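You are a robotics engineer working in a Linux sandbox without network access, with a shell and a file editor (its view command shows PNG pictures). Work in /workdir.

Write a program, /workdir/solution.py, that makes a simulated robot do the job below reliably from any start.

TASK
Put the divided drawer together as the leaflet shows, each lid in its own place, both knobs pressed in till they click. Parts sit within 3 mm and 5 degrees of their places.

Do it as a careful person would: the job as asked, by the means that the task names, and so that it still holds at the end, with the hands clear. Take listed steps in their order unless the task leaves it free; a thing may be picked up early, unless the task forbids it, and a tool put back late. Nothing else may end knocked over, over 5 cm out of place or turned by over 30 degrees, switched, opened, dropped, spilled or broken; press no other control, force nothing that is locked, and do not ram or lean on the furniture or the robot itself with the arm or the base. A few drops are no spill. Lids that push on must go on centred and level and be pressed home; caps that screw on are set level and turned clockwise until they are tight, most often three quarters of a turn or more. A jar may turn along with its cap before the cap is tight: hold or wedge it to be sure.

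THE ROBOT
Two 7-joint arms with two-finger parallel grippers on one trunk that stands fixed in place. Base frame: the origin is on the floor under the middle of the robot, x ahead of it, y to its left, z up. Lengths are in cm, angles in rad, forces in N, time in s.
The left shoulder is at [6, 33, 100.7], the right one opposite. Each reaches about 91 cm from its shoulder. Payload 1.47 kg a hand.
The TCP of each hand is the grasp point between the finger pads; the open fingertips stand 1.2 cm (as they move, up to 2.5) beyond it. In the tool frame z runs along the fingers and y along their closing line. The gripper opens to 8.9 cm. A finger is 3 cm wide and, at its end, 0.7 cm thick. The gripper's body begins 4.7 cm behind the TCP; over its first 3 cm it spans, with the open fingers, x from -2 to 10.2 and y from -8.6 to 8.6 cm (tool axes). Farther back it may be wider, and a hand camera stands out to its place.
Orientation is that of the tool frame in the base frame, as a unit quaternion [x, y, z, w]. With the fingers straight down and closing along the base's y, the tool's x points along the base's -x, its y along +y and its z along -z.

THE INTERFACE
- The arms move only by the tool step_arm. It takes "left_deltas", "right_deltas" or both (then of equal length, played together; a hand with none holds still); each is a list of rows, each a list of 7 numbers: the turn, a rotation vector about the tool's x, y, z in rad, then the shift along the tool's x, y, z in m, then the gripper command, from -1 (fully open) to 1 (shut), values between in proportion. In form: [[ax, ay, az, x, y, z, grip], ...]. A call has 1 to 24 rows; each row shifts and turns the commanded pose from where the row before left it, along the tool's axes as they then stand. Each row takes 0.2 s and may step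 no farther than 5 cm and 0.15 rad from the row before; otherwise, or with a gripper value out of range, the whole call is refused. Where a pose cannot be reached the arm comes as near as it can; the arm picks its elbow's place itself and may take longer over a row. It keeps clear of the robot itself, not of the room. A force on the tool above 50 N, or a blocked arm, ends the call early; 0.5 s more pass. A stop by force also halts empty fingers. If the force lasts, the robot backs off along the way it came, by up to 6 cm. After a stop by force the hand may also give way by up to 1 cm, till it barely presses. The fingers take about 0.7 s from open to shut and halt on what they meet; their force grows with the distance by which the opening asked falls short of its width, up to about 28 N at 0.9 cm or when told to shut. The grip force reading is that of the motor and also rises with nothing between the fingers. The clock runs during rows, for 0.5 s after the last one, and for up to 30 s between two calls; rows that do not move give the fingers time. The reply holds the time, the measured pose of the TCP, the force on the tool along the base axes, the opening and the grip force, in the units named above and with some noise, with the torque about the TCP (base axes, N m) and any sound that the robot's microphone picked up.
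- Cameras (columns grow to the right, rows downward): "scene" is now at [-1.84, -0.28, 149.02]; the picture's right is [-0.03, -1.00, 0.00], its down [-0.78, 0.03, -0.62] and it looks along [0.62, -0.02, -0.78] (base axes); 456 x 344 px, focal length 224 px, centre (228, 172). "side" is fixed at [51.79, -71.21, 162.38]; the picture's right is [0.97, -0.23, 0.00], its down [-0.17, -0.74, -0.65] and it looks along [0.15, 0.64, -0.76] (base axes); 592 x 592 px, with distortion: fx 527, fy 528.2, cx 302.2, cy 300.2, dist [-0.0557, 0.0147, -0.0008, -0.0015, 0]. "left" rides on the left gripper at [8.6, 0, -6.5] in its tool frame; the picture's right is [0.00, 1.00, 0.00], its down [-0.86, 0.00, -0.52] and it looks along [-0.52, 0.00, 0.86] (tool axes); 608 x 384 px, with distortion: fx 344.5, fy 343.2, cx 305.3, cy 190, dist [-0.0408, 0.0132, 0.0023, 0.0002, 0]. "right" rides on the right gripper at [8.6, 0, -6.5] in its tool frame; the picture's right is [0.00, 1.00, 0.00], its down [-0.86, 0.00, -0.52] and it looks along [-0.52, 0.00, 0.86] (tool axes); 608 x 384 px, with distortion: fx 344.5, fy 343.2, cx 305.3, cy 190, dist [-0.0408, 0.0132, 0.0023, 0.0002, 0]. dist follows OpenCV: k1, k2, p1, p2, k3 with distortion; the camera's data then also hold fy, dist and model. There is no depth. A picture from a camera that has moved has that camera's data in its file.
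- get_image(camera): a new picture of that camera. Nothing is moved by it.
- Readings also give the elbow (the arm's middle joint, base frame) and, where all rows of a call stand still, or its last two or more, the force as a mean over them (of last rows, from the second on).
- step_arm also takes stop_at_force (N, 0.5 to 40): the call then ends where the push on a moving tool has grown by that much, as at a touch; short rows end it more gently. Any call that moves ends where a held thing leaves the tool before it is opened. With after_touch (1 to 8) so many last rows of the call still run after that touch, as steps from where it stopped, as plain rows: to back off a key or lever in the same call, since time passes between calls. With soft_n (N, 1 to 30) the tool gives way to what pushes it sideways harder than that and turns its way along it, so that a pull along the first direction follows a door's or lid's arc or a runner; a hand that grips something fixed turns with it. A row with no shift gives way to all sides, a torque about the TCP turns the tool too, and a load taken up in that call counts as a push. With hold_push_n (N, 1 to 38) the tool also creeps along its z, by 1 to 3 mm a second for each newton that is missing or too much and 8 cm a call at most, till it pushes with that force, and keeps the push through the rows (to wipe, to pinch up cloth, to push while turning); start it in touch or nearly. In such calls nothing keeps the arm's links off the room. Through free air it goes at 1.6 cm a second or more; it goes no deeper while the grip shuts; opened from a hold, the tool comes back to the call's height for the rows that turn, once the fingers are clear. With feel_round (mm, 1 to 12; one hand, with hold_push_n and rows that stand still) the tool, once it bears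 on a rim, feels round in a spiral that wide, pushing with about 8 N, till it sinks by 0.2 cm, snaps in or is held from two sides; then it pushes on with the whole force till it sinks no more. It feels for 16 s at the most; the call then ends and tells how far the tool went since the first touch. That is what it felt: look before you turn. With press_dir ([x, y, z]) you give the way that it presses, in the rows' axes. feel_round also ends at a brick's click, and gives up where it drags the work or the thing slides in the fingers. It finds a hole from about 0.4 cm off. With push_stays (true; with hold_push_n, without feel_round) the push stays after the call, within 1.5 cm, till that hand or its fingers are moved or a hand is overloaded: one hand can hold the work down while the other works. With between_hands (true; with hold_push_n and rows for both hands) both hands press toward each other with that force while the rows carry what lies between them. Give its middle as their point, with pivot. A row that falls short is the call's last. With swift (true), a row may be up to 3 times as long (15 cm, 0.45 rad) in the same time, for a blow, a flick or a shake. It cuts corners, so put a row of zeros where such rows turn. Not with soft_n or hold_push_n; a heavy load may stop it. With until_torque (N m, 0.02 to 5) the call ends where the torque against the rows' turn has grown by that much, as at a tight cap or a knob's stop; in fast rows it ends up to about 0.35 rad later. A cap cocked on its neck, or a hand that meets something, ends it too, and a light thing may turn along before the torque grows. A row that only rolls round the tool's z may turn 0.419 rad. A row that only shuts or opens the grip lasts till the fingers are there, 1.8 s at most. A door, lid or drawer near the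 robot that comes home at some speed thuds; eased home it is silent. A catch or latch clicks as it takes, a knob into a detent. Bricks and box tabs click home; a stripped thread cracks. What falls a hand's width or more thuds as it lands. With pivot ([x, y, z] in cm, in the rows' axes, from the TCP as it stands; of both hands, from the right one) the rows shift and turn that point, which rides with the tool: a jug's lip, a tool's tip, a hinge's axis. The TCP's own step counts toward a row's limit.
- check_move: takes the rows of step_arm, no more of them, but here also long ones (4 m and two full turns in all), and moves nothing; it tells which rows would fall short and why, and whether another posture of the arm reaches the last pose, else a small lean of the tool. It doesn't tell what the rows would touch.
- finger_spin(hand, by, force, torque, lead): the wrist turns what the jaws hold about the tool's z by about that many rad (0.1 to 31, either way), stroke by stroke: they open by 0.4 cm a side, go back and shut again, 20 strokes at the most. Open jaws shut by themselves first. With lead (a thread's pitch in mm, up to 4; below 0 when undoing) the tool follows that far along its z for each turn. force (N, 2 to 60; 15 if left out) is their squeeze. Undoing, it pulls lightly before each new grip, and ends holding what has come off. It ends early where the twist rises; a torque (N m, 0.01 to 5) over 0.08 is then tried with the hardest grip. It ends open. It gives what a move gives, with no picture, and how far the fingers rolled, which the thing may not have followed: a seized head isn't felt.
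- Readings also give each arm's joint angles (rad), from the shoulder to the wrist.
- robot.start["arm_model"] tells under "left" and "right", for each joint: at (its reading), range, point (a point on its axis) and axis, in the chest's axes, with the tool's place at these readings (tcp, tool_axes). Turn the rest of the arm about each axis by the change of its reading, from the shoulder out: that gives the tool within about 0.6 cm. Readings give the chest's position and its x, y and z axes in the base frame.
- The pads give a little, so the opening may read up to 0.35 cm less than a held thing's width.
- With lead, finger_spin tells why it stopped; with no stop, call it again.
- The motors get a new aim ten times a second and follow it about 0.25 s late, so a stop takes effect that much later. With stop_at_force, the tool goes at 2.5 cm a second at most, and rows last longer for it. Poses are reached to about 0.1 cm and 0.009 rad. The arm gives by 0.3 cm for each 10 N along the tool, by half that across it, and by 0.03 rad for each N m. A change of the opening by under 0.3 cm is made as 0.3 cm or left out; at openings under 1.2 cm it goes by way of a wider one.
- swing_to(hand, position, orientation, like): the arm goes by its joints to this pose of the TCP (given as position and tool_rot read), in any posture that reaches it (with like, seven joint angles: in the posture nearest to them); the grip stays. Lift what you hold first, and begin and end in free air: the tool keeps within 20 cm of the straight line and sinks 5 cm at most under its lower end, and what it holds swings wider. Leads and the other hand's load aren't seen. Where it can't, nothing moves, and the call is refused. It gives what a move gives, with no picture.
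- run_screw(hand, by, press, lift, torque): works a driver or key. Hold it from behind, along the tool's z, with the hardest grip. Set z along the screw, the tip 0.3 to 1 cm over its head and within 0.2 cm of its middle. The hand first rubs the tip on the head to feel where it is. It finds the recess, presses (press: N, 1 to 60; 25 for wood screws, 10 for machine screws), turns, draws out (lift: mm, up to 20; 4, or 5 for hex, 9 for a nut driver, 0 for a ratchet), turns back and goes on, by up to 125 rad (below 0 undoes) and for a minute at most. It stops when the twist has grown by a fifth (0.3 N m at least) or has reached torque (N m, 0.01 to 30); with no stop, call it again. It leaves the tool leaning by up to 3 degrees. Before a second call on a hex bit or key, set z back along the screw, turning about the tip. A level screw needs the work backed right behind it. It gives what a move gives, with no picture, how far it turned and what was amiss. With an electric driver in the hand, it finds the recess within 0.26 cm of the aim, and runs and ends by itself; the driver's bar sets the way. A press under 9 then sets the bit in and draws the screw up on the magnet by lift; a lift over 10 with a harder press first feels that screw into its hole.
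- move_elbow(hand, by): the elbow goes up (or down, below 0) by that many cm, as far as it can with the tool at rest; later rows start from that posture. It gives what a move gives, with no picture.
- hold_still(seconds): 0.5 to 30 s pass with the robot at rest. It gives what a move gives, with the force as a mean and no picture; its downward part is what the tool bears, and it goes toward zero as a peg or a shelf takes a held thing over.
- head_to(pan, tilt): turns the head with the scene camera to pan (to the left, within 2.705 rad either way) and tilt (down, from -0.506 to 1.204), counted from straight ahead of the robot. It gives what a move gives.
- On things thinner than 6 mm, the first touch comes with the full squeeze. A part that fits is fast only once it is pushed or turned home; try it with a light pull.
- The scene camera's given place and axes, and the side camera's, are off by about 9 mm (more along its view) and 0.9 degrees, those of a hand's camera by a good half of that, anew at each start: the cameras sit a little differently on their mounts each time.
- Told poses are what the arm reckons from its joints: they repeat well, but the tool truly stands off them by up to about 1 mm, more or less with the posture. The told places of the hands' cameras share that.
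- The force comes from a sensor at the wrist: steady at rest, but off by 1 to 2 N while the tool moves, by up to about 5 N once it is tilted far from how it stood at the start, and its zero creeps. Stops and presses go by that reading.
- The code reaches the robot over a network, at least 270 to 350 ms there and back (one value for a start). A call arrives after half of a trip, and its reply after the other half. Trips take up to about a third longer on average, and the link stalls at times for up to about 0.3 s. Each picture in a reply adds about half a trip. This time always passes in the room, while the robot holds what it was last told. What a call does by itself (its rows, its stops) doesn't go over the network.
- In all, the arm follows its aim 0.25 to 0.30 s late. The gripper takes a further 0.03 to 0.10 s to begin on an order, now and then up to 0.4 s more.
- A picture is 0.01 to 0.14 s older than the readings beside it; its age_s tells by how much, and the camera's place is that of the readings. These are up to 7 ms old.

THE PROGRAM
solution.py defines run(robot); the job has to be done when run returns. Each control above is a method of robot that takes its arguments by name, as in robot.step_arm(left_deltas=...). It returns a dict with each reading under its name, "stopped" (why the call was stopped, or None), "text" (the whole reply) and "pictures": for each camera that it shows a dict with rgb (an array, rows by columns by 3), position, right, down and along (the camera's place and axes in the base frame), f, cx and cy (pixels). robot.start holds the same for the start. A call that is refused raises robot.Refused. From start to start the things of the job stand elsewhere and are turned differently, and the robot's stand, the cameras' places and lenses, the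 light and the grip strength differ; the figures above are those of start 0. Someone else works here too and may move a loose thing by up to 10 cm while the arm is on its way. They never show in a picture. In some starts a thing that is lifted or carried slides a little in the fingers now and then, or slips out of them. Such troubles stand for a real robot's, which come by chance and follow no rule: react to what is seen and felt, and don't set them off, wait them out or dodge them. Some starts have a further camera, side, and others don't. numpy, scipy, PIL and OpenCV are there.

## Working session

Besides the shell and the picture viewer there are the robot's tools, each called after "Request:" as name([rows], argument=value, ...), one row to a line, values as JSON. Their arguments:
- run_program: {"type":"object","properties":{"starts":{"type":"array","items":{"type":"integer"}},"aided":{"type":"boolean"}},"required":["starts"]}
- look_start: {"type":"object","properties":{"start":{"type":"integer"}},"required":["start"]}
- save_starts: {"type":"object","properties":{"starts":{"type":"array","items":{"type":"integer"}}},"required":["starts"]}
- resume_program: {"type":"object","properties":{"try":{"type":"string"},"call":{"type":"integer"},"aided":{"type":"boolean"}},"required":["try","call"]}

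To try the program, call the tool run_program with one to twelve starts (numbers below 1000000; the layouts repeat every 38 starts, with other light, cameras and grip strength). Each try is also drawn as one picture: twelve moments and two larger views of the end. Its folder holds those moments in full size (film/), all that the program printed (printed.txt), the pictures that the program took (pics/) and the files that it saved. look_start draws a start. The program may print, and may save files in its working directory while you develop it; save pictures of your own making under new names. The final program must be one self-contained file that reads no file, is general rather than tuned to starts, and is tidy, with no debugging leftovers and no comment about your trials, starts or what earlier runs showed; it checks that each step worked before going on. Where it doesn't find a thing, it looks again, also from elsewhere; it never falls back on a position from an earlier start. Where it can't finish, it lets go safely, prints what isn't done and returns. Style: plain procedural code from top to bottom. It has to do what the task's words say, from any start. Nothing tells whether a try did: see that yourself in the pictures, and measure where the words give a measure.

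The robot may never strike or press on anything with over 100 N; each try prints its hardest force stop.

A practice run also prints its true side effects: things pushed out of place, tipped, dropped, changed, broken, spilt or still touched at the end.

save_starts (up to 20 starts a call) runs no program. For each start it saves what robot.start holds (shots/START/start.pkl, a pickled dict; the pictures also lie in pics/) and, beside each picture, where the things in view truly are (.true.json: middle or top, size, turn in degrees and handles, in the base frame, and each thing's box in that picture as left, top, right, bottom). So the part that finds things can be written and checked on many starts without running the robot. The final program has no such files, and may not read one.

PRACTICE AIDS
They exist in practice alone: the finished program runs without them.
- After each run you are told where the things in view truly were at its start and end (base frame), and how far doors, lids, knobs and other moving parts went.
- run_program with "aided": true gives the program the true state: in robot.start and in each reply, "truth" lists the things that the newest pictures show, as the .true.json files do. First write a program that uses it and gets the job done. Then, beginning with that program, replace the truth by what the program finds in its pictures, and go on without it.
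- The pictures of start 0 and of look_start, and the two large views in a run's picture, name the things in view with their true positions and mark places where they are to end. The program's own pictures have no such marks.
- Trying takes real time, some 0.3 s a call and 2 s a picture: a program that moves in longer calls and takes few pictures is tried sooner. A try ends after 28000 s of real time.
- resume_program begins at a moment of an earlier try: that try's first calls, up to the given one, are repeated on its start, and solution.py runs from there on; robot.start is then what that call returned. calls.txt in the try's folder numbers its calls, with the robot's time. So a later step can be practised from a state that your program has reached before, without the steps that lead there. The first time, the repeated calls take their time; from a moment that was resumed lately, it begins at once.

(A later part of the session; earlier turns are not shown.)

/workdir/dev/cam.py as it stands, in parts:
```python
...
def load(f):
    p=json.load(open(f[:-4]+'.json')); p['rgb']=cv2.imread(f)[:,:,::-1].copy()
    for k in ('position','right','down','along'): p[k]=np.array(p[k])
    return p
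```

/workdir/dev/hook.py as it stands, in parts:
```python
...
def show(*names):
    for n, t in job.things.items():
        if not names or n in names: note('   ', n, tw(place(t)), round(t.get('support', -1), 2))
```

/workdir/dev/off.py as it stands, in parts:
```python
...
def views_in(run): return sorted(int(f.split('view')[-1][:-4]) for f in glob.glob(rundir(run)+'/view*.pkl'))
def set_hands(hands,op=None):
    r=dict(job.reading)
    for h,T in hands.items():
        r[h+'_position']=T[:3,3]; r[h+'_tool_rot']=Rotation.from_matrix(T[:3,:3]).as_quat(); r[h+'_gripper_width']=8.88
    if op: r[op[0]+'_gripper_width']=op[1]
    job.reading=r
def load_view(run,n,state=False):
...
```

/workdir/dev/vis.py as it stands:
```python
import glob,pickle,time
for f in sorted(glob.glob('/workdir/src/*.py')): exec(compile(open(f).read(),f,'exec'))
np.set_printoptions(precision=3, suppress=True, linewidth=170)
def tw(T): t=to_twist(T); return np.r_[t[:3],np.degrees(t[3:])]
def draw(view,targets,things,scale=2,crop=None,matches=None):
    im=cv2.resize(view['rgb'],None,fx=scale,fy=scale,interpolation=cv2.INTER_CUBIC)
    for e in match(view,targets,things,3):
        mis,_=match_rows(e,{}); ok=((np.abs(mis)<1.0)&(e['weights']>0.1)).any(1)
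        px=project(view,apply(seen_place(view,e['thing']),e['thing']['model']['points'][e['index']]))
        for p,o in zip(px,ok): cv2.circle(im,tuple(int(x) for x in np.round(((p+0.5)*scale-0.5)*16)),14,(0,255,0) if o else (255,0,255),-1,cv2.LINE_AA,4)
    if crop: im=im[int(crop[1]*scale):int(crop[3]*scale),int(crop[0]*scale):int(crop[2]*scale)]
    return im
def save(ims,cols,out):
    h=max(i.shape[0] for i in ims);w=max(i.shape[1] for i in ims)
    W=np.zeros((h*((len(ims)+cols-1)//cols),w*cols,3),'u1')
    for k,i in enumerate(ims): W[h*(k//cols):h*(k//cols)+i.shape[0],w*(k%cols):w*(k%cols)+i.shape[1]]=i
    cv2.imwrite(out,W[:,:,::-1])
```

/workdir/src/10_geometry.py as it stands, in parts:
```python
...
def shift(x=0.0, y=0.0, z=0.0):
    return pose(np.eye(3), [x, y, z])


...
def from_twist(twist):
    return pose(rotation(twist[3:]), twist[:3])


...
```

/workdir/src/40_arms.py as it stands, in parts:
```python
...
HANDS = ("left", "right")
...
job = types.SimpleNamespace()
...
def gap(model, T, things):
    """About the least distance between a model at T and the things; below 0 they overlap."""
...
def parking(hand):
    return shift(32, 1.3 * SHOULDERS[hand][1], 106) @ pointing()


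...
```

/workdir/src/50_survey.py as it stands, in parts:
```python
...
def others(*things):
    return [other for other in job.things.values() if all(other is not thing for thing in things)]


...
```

```bash
cd /workdir; tail -n 12 runs/011_start16/log.txt; echo; sed -n '/CHECKPOINT survey/,$p' runs/011_start20/log.txt | grep -v spot | head -60; tail -5 runs/011_start16/calls.txt | cut -c1-250
```

```text
[35] spot lid 0.98 [ 78.934 -37.524  74.001  -0.005   0.004  55.637] 0.99 69 152 152
[40] spot bottom 0.97 [ 74.76   14.304  74.04    0.057   0.014 -12.799] 0.87 279 410 410
[40] spot bottom 0.63 [ 72.862   5.954  74.014   0.009   0.012 -12.814] 0.46 174 207 265
[42] spot lid 0.99 [59.16  28.131 73.985 -0.018 -0.007  2.302] 0.8 70 138 138
[42] spot lid 0.63 [93.041 29.996 74.     0.    -0.001 21.759] 0.41 46 86 96
[42] colours [0.488 0.758] [0.052 1.74 ] [1.194 1.024]
[42] CHECKPOINT survey cpu 23.069 robot time 115.3
[42] aside cherry lid left [59.086 41.481 74.     0.     0.     0.   ] 0.076
[45] take cherry lid left [ 0.055 -0.036 -0.091  0.009 -0.023 -0.049] 0.778 117
[50] gripped 1.29 19.7 [-0.26  0.01  0.46]
[51] STOP step_arm stopped in row 12 (left hand): the force on the tool passed its limit at 64 N (the readings are from after the stop); the commanded pose is now the me
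[51] SETBACK the left arm was stopped: stopped in row 12 (left hand): the force on the tool passed its limit at 64 N (the readings are from after the stop); the commanded pose is now the measured one

[39] CHECKPOINT survey cpu 20.829 robot time 101.4
[41] bottom at [ 3.211 -0.875  0.     0.     0.     6.576] cpu 22.512
[41] stroke push_bottom right [ 5.616 -0.737  0.     0.     0.     0.   ]
[47] bottom at [ 5.668 -0.861  0.     0.     0.     0.502] cpu 24.046
[47] stroke drag_bottom right [0.    0.    0.    0.    0.    0.502]
[49] STOP step_arm stopped in row 7 (right hand): the force on the tool changed by as much as was asked; the commanded pose now lies on the row's line, as far along as t
[52] STOP step_arm stopped in row 3 (right hand): the held thing left the tool; the commanded pose is now the measured one
[54] bottom at [0.243 0.383 0.    0.    0.    0.826] cpu 25.994
[54] stroke drag_bottom right [0.    0.    0.    0.    0.    0.826]
[56] STOP step_arm stopped in row 8 (right hand): the force on the tool changed by as much as was asked; the commanded pose now lies on the row's line, as far along as t
[61] bottom at [0.224 0.361 0.    0.    0.    0.816] cpu 27.991
[61] stroke drag_bottom right [0.    0.    0.    0.    0.    0.816]
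[63] STOP step_arm stopped in row 8 (right hand): the force on the tool changed by as much as was asked; the commanded pose now lies on the row's line, as far along as t
[68] bottom at [0.248 0.357 0.    0.    0.    0.817] cpu 29.961
[68] stroke drag_bottom right [0.    0.    0.    0.    0.    0.817]
[70] STOP step_arm stopped in row 7 (right hand): the force on the tool changed by as much as was asked; the commanded pose now lies on the row's line, as far along as t
[75] bottom at [0.215 0.364 0.    0.    0.    0.809] cpu 31.92
[75] stroke drag_bottom right [0.    0.    0.    0.    0.    0.809]
[77] STOP step_arm stopped in row 8 (right hand): the force on the tool changed by as much as was asked; the commanded pose now lies on the row's line, as far along as t
[82] bottom at [0.249 0.398 0.    0.    0.    0.803] cpu 33.851
[82] stroke drag_bottom right [0.    0.    0.    0.    0.    0.803]
[84] STOP step_arm stopped in row 8 (right hand): the force on the tool changed by as much as was asked; the commanded pose now lies on the row's line, as far along as t
[89] bottom at [0.243 0.353 0.    0.    0.    0.819] cpu 35.916
[89] stroke drag_bottom right [0.    0.    0.    0.    0.    0.819]
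[91] STOP step_arm stopped in row 7 (right hand): the force on the tool changed by as much as was asked; the commanded pose now lies on the row's line, as far along as t
[96] bottom at [0.255 0.375 0.    0.    0.    0.804] cpu 37.906
[96] stroke drag_bottom right [0.    0.    0.    0.    0.    0.804]
[98] STOP step_arm stopped in row 8 (right hand): the force on the tool changed by as much as was asked; the commanded pose now lies on the row's line, as far along as t
[103] bottom at [0.241 0.38  0.    0.    0.    0.799] cpu 39.902
[103] stroke drag_bottom right [0.    0.    0.    0.    0.    0.799]
[105] STOP step_arm stopped in row 7 (right hand): the force on the tool changed by as much as was asked; the commanded pose now lies on the row's line, as far along as t
[110] bottom at [0.262 0.373 0.    0.    0.    0.779] cpu 41.811
[110] stroke drag_bottom right [0.    0.    0.    0.    0.    0.779]
[112] STOP step_arm stopped in row 8 (right hand): the force on the tool changed by as much as was asked; the commanded pose now lies on the row's line, as far along as t
[117] bottom at [0.257 0.356 0.    0.    0.    0.837] cpu 43.567
[117] stroke drag_bottom right [0.    0.    0.    0.    0.    0.837]
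[119] STOP step_arm stopped in row 8 (right hand): the force on the tool changed by as much as was asked; the commanded pose now lies on the row's line, as far along as t
[124] bottom at [0.243 0.351 0.    0.    0.    0.795] cpu 45.362
[124] stroke drag_bottom right [0.    0.    0.    0.    0.    0.795]
[126] STOP step_arm stopped in row 8 (right hand): the force on the tool changed by as much as was asked; the commanded pose now lies on the row's line, as far along as t
[131] bottom at [0.288 0.45  0.    0.    0.    0.783] cpu 47.198
[131] stroke drag_bottom right [0.    0.    0.    0.    0.    0.783]
[133] STOP step_arm stopped in row 7 (right hand): the force on the tool changed by as much as was asked; the commanded pose now lies on the row's line, as far along as t
[138] bottom at [0.284 0.438 0.    0.    0.    0.765] cpu 49.085
[138] stroke drag_bottom right [0.    0.    0.    0.    0.    0.765]
[140] STOP step_arm stopped in row 7 (right hand): the force on the tool changed by as much as was asked; the commanded pose now lies on the row's line, as far along as t
[145] bottom at [0.276 0.42  0.    0.    0.    0.764] cpu 51.086
[145] stroke drag_bottom right [0.    0.    0.    0.    0.    0.764]
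[147] STOP step_arm stopped in row 8 (right hand): the force on the tool changed by as much as was asked; the commanded pose now lies on the row's line, as far along as t
[152] bottom at [0.277 0.427 0.    0.    0.    0.792] cpu 52.973
[152] stroke drag_bottom right [0.    0.    0.    0.    0.    0.792]
[154] STOP step_arm stopped in row 8 (right hand): the force on the tool changed by as much as was asked; the commanded pose now lies on the row's line, as far along as t
[159] bottom at [0.287 0.43  0.    0.    0.    0.795] cpu 55.047
[159] stroke drag_bottom right [0.    0.    0.    0.    0.    0.795]
[161] STOP step_arm stopped in row 7 (right hand): the force on the tool changed by as much as was asked; the commanded pose now lies on the row's line, as far along as t
[166] bottom at [0.323 0.451 0.    0.    0.    0.777] cpu 57.069
[166] stroke drag_bottom right [0.    0.    0.    0.    0.    0.777]
[168] STOP step_arm stopped in row 8 (right hand): the force on the tool changed by as much as was asked; the commanded pose now lies on the row's line, as far along as t
[173] bottom at [0.294 0.472 0.    0.    0.    0.771] cpu 59.109
[173] stroke drag_bottom right [0.    0.    0.    0.    0.    0.771]
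47 124.5 s step_arm
48 127.0 s step_arm
49 128.4 s step_arm
50 129.7 s step_arm
51 133.2 s step_arm
```

View /workdir/runs/011_start16/film.png

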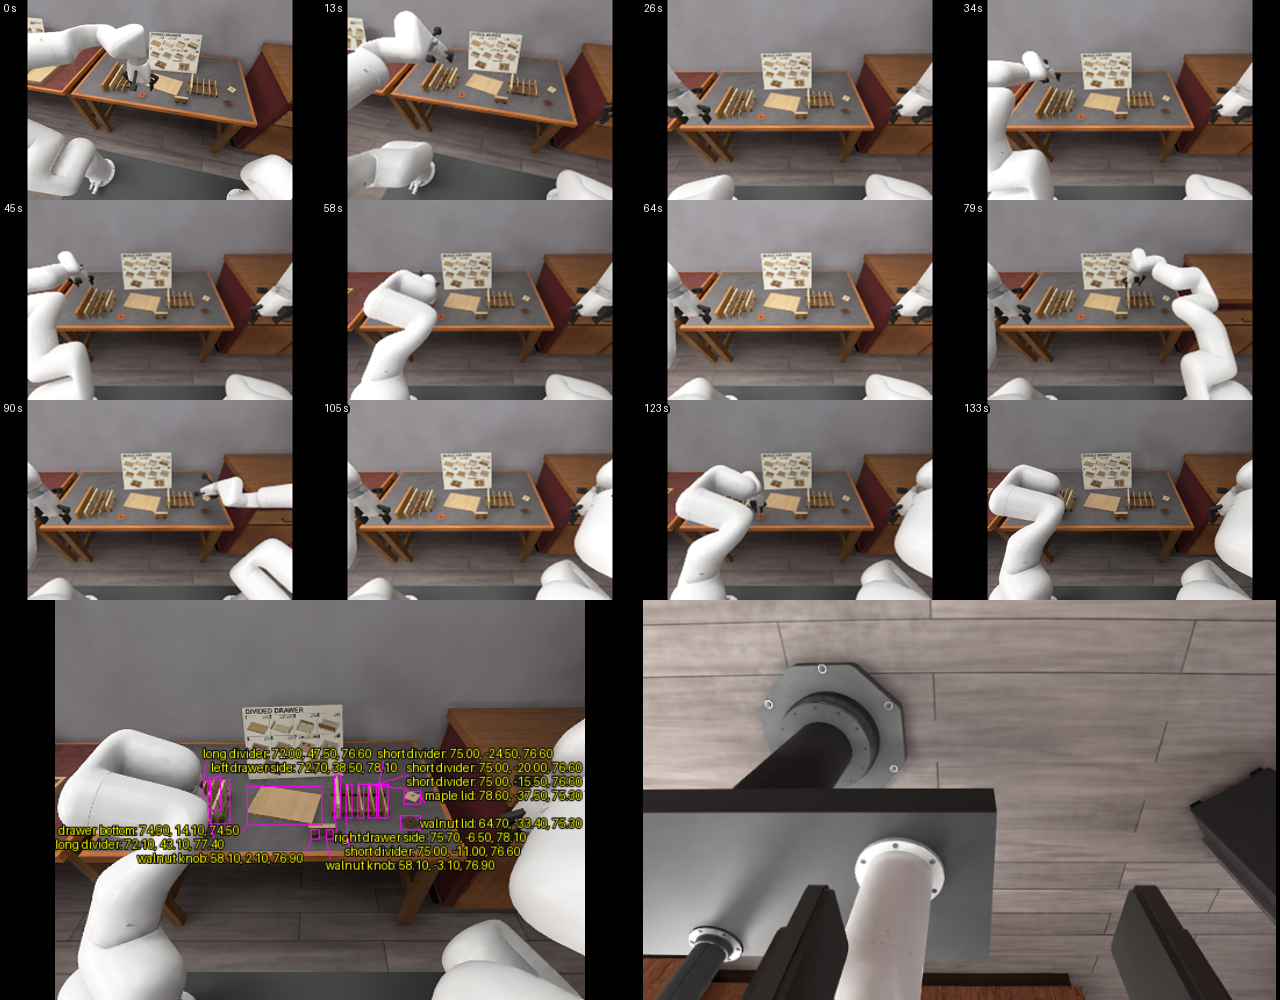

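```bash
cd /workdir; head -32 runs/011_start16/log.txt | cut -c1-200; python3 - <<'EOF'
exec(open('/workdir/dev/off.py').read())
n,d=pickle.load(open('runs/011_start16/ck_survey.pkl','rb')); job.__dict__.update(d); set_hands({h:parking(h) for h in HANDS})
show()
lid=job.things['cherry lid']
for t in others(lid): print(t['name'], gap(lid['model'],shift(59.086,41.481,74),[t]))
EOF
```

```text
[6] rack left 0.804 [72.068 48.15  73.348  0.204  0.207  0.137] [0.6  0.54 0.55 0.48 0.54]
[6] rack left 0.744 [78.172 48.182 73.322  0.27   0.165  0.216] [0.71 0.65 0.69 0.66 0.57]
[9] rack right 0.831 [ 74.663 -16.437  73.325   0.137   0.031   0.04 ] [0.7  0.79 0.78 0.72 0.66]
[12] leaflet 0.936 [94.13  10.469 75.744  0.143 -0.149  4.14 ] 0.982
[14] cal left [0.639 0.638 0.638 0.569 0.578] [ 0.071  0.05  -0.     0.219 -0.152 -0.152]
[16] cal left [0.159 0.639 0.542 0.638 0.556] [ 1.085  0.797  0.129 -0.328 -0.033  0.166]
[18] cal left [0.613 0.614 0.537 0.613 0.536] [-0.016  0.087  0.03   0.016  0.091  0.003]
[20] cal left [0.609 0.609 0.528 0.513 0.607] [ 0.054  0.02  -0.007  0.11  -0.062 -0.052]
[22] cal left [0.705 0.591 0.709 0.71  0.625] [-0.078 -0.142 -0.117 -0.11   0.34  -0.055]
[22] mount left [-0.004  1.054 -0.597  0.009  0.006 -0.048] [0.026 0.027 0.046 0.039 0.043 0.121] [77.106 47.967 73.932  0.066  0.071  0.173]
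[22]   errors [0.027 0.046 0.027 0.018 0.03  0.057]
[25] cal right [0.875 0.874 0.87  0.876 0.74 ] [ 0.31   0.168  0.357  0.029 -0.622  0.001]
[27] cal right [0.697 0.84  0.841 0.839 0.696] [-0.727  0.185  0.113 -0.011 -0.281 -0.073]
[29] cal right [0.83 0.83 0.8  0.83 0.62] [-0.024  0.041 -0.052  0.182  0.032  0.043]
[31] cal right [0.863 0.862 0.714 0.862 0.861] [-0.114  0.058 -0.042  0.227  0.256  0.019]
[33] cal right [0.794 0.795 0.746 0.794 0.641] [ 0.034 -0.16  -0.1   -0.384  0.07   0.023]
[33] mount right [-0.581 -0.38  -0.353  0.162 -0.432 -0.435] [0.03  0.03  0.043 0.046 0.049 0.118] [ 75.066 -15.519  74.013   0.064  -0.06    0.509]
[33]   errors [0.026 0.015 0.029 0.023 0.012 0.037]
[35] spot bottom 0.56 [ 72.967   5.917  74.034   0.024  -0.022 -12.529] 0.39 263 264 387
[35] spot holder 0.97 [59.086 -0.703 74.024  0.036 -0.065  0.355] 0.87 136 143 176
[35] spot holder 0.88 [ 52.24  -27.363  73.999   0.001  -0.006   0.25 ] 0.31 133 98 174
[35] spot lid 0.99 [ 64.934 -33.514  73.989   0.005  -0.012  22.5  ] 0.94 70 152 152
[35] spot lid 0.98 [ 78.934 -37.524  74.001  -0.005   0.004  55.637] 0.99 69 152 152
[40] spot bottom 0.97 [ 74.76   14.304  74.04    0.057   0.014 -12.799] 0.87 279 410 410
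[40] spot bottom 0.63 [ 72.862   5.954  74.014   0.009   0.012 -12.814] 0.46 174 207 265
[42] spot lid 0.99 [59.16  28.131 73.985 -0.018 -0.007  2.302] 0.8 70 138 138
[42] spot lid 0.63 [93.041 29.996 74.     0.    -0.001 21.759] 0.41 46 86 96
[42] colours [0.488 0.758] [0.052 1.74 ] [1.194 1.024]
[42] CHECKPOINT survey cpu 23.069 robot time 115.3
[42] aside cherry lid left [59.086 41.481 74.     0.     0.     0.   ] 0.076
[45] take cherry lid left [ 0.055 -0.036 -0.091  0.009 -0.023 -0.049] 0.778 117
[50] gripped 1.29 19.7 [-0.26  0.01  0.46]
[0]     left rack [77.106 47.967 73.932  0.066  0.071  0.173] -1
[0]     left side [77.135 38.466 74.521  0.066  0.071  0.173] 0.47
[0]     long divider 1 [77.122 42.966 74.527  0.066  0.071  0.173] 0.58
[0]     long divider 2 [77.108 47.466 74.532  0.066  0.071  0.173] 0.64
[0]     back [  77.094   51.966   74.537   -0.112    0.103 -179.827] 0.68
[0]     front [77.079 56.966 74.543  0.066  0.071  0.173] 0.76
[0]     right rack [ 75.066 -15.519  74.013   0.064  -0.06    0.509] -1
[0]     right side [74.985 -6.52  74.624  0.064 -0.06   0.509] 0.83
[0]     short divider 1 [ 75.025 -11.02   74.619   0.064  -0.06    0.509] 0.82
[0]     short divider 2 [ 75.065 -15.52   74.613   0.064  -0.06    0.509] 0.88
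[0]     short divider 3 [ 75.105 -20.02   74.608   0.064  -0.06    0.509] 0.83
[0]     short divider 4 [ 75.145 -24.52   74.603   0.064  -0.06    0.509] 0.82
[0]     leaflet [94.13  10.469 75.744  0.143 -0.149  4.14 ] -1
[0]     holder [59.086 -0.703 74.024  0.036 -0.065  0.355] 0.87
[0]     bottom [ 74.76   14.304  74.04    0.057   0.014 -12.799] 0.87
[0]     walnut lid [ 64.934 -33.514  73.989   0.005  -0.012  22.5  ] 0.94
[0]     maple lid [ 78.934 -37.524  74.001  -0.005   0.004  55.637] 0.99
[0]     cherry lid [59.16  28.131 73.985 -0.018 -0.007  2.302] 0.8
left rack 5.0
left side 5.0
long divider 1 2.4324860120616236
long divider 2 3.0861770169823144
back 5.0
front 5.0
right rack 5.0
right side 5.0
short divider 1 5.0
short divider 2 5.0
short divider 3 5.0
short divider 4 5.0
leaflet 5.0
holder 5.0
bottom 5.0
walnut lid 5.0
maple lid 5.0
```

```bash
cd /workdir; python3 - <<'EOF'
exec(open('/workdir/dev/off.py').read())
print(views_in('011_start16'))
ims=[]
for n in (6,14,16,22):
    v=load_view('011_start16',n,True)
    T=list(job.things.values())
    if n==6:
        job.things['left rack']['T']=from_twist(np.r_[[72.068,48.15,73.348],np.radians([0.204,0.207,0.137])])
    im=draw(v,T,T,1.2); ims.append(im)
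save(ims,2,'v/a.png')
EOF
```

```text
[6, 9, 14, 16, 18, 20, 22, 25, 27, 29, 31, 33, 35, 37, 40, 42, 45]
```

View /workdir/v/a.png

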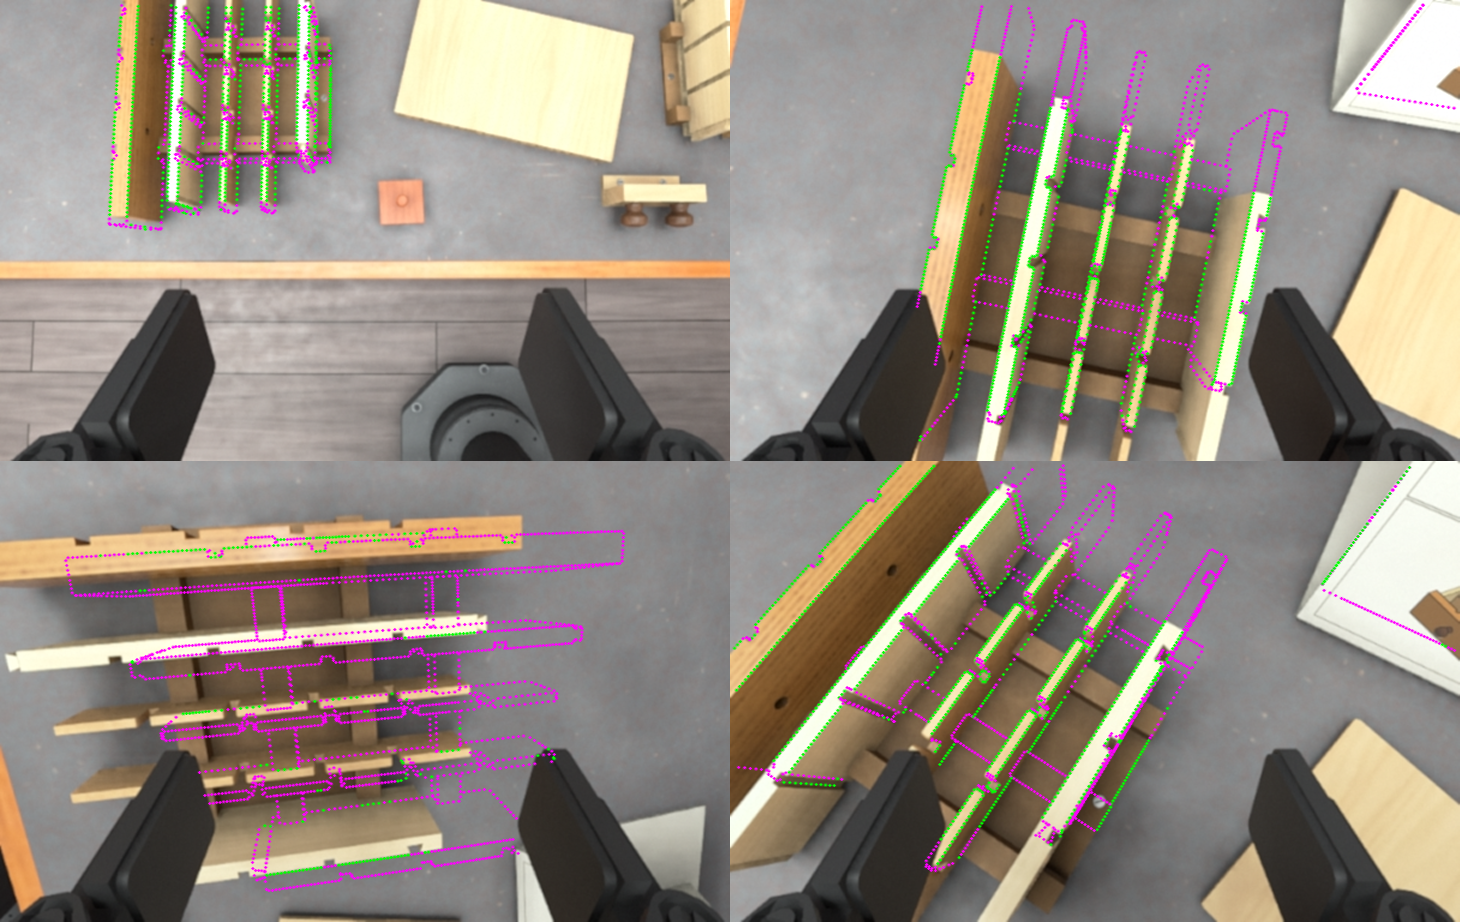

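```bash
cd /workdir; cut -c1-130 runs/010_start12/log.txt | head -60; grep -h "STOP" runs/0*/log.txt | cut -d: -f2- | sort | uniq -c | sort -rn | head
```

```text
[43] z small
[44] [45.08 10.03 88.05] [ 0.707 -0.707  0.001 -0.002] [ 0.782  0.059 -0.253  2.239  0.016  0.843 -1.051]
[45] [45.08 10.03 88.05] [ 0.707 -0.707  0.001 -0.002] [ 0.782  0.059 -0.253  2.239  0.016  0.843 -1.051]
[46] [45.11 10.03 87.92] [ 0.707 -0.707  0.001 -0.002] [ 0.782  0.063 -0.251  2.239  0.016  0.84  -1.051]
[47] [45.11 10.03 87.94] [ 0.707 -0.707  0.001 -0.002] [ 0.782  0.061 -0.251  2.239  0.016  0.84  -1.051]
[48] [45.11 10.03 87.93] [ 0.707 -0.707  0.001 -0.002] [ 0.782  0.061 -0.251  2.239  0.016  0.84  -1.051]
[49] [45.09 10.04 87.79] [ 0.707 -0.707  0.001 -0.002] [ 0.782  0.065 -0.251  2.241  0.017  0.838 -1.052]
[50] [45.09 10.03 87.8 ] [ 0.707 -0.707  0.001 -0.002] [ 0.782  0.065 -0.251  2.241  0.017  0.838 -1.052]
[51] [45.09 10.03 87.8 ] [ 0.707 -0.707  0.001 -0.002] [ 0.782  0.065 -0.251  2.241  0.017  0.838 -1.052]
[52] [45.09 10.03 87.81] [ 0.707 -0.707  0.001 -0.002] [ 0.782  0.065 -0.251  2.241  0.017  0.838 -1.052]
[53] [45.09 10.03 87.72] [ 0.707 -0.707  0.001 -0.002] [ 0.782  0.066 -0.251  2.243  0.017  0.834 -1.052]
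[54] [45.09 10.03 87.72] [ 0.707 -0.707  0.001 -0.002] [ 0.782  0.066 -0.251  2.243  0.017  0.834 -1.052]
[55] [45.09 10.03 87.72] [ 0.707 -0.707  0.001 -0.002] [ 0.782  0.066 -0.251  2.243  0.017  0.834 -1.052]
[55] z 0.25
[56] [45.14 10.02 87.4 ] [ 0.707 -0.707  0.001 -0.002] [ 0.78   0.072 -0.251  2.244  0.019  0.826 -1.054]
[57] [45.12 10.03 87.21] [ 0.707 -0.707  0.001 -0.002] [ 0.78   0.075 -0.25   2.248  0.021  0.82  -1.054]
[58] [45.1  10.02 86.88] [ 0.707 -0.707  0.    -0.001] [ 0.78   0.08  -0.25   2.251  0.023  0.812 -1.056]
[59] [45.09 10.03 86.66] [ 0.707 -0.707  0.    -0.001] [ 0.778  0.086 -0.25   2.253  0.024  0.805 -1.058]
[60] [45.07 10.04 86.44] [ 0.707 -0.707  0.001 -0.002] [ 0.778  0.089 -0.248  2.257  0.026  0.798 -1.058]
[61] [45.11 10.02 86.18] [ 0.707 -0.707  0.001 -0.002] [ 0.778  0.094 -0.248  2.258  0.028  0.791 -1.059]
[62] [45.09 10.03 85.86] [ 0.707 -0.707  0.001 -0.002] [ 0.777  0.101 -0.248  2.26   0.03   0.782 -1.061]
[63] [45.11 10.03 85.67] [ 0.707 -0.707  0.001 -0.002] [ 0.777  0.105 -0.246  2.264  0.031  0.777 -1.063]
[63] x small
[64] [45.11 10.03 85.68] [ 0.707 -0.707  0.001 -0.002] [ 0.777  0.105 -0.246  2.264  0.031  0.777 -1.063]
[65] [45.11 10.03 85.68] [ 0.707 -0.707  0.001 -0.002] [ 0.777  0.105 -0.246  2.264  0.031  0.777 -1.063]
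[66] [45.11  9.92 85.68] [ 0.707 -0.707  0.001 -0.002] [ 0.777  0.106 -0.246  2.262  0.031  0.777 -1.061]
[67] [45.11  9.93 85.68] [ 0.707 -0.707  0.001 -0.002] [ 0.777  0.105 -0.246  2.262  0.031  0.777 -1.061]
[68] [45.11  9.93 85.68] [ 0.707 -0.707  0.001 -0.002] [ 0.777  0.105 -0.246  2.262  0.031  0.777 -1.061]
[69] [45.11  9.82 85.69] [ 0.707 -0.707  0.001 -0.002] [ 0.778  0.106 -0.244  2.258  0.031  0.777 -1.059]
[70] [45.11  9.83 85.69] [ 0.707 -0.707  0.001 -0.002] [ 0.778  0.106 -0.244  2.258  0.031  0.777 -1.059]
[71] [45.11  9.83 85.69] [ 0.707 -0.707  0.001 -0.002] [ 0.778  0.106 -0.244  2.258  0.031  0.777 -1.059]
[72] [45.11  9.83 85.69] [ 0.707 -0.707  0.001 -0.002] [ 0.778  0.106 -0.244  2.258  0.031  0.777 -1.059]
[73] [45.11  9.72 85.68] [ 0.707 -0.707  0.001 -0.002] [ 0.778  0.108 -0.244  2.257  0.033  0.778 -1.058]
[74] [45.11  9.72 85.68] [ 0.707 -0.707  0.001 -0.002] [ 0.778  0.108 -0.244  2.257  0.033  0.778 -1.058]
[75] [45.11  9.72 85.68] [ 0.707 -0.707  0.001 -0.002] [ 0.778  0.108 -0.244  2.257  0.033  0.778 -1.058]
[75] y 0.25
[76] [44.86  9.73 85.68] [ 0.707 -0.707  0.001 -0.002] [ 0.78   0.101 -0.243  2.265  0.03   0.775 -1.052]
[77] [44.61  9.64 85.67] [-0.707  0.708 -0.001  0.002] [ 0.784  0.096 -0.239  2.272  0.028  0.775 -1.047]
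[78] [44.38  9.66 85.65] [ 0.707 -0.707  0.001 -0.002] [ 0.784  0.091 -0.239  2.279  0.026  0.773 -1.044]
[79] [44.06  9.67 85.69] [ 0.707 -0.707  0.001 -0.002] [ 0.785  0.082 -0.237  2.29   0.023  0.77  -1.037]
[80] [43.82  9.7  85.67] [ 0.707 -0.707  0.001 -0.002] [ 0.787  0.077 -0.236  2.297  0.021  0.768 -1.033]
[81] [43.61  9.7  85.67] [ 0.707 -0.707  0.001 -0.002] [ 0.789  0.07  -0.234  2.306  0.019  0.766 -1.03 ]
[81] rz 0.02
[82] [43.63  9.71 85.67] [-0.699  0.715 -0.001  0.002] [ 0.787  0.07  -0.232  2.306  0.019  0.766 -1.052]
[83] [43.62  9.71 85.67] [-0.693  0.721 -0.001  0.002] [ 0.785  0.07  -0.232  2.306  0.019  0.766 -1.07 ]
[84] [43.62  9.71 85.67] [-0.685  0.729 -0.001  0.002] [ 0.785  0.07  -0.23   2.306  0.019  0.766 -1.093]
[85] [43.62  9.71 85.67] [-0.678  0.735 -0.001  0.002] [ 0.784  0.07  -0.229  2.306  0.017  0.766 -1.11 ]
[86] [43.62  9.71 85.67] [-0.67   0.743 -0.001  0.002] [ 0.782  0.07  -0.227  2.306  0.017  0.766 -1.131]
[87] [43.62  9.71 85.67] [-0.663  0.748 -0.001  0.002] [ 0.78   0.07  -0.227  2.306  0.017  0.766 -1.148]
[87] rx 0.02
[88] [43.59  9.7  85.67] [-0.663  0.748 -0.007  0.008] [ 0.784  0.061 -0.225  2.321  0.002  0.745 -1.133]
[89] [43.58  9.69 85.69] [-0.663  0.748 -0.013  0.015] [ 0.787  0.051 -0.225  2.335 -0.016  0.724 -1.117]
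[90] [43.56  9.67 85.67] [-0.663  0.748 -0.022  0.022] [ 0.789  0.04  -0.223  2.356 -0.033  0.695 -1.1  ]
[91] [43.58  9.68 85.68] [-0.663  0.748 -0.027  0.027] [ 0.791  0.031 -0.222  2.37  -0.052  0.674 -1.082]
     19  the force on the tool changed by as much as was asked; the commanded pose now lies on the row's line, as far along as t
      6  the force on the tool changed by as much as was asked; the commanded pose now lies on the row's line, as far along as th
      4  the held thing left the tool; the commanded pose is now the measured one
      1  the force on the tool passed its limit at 64 N (the readings are from after the stop); the commanded pose is now the me
```

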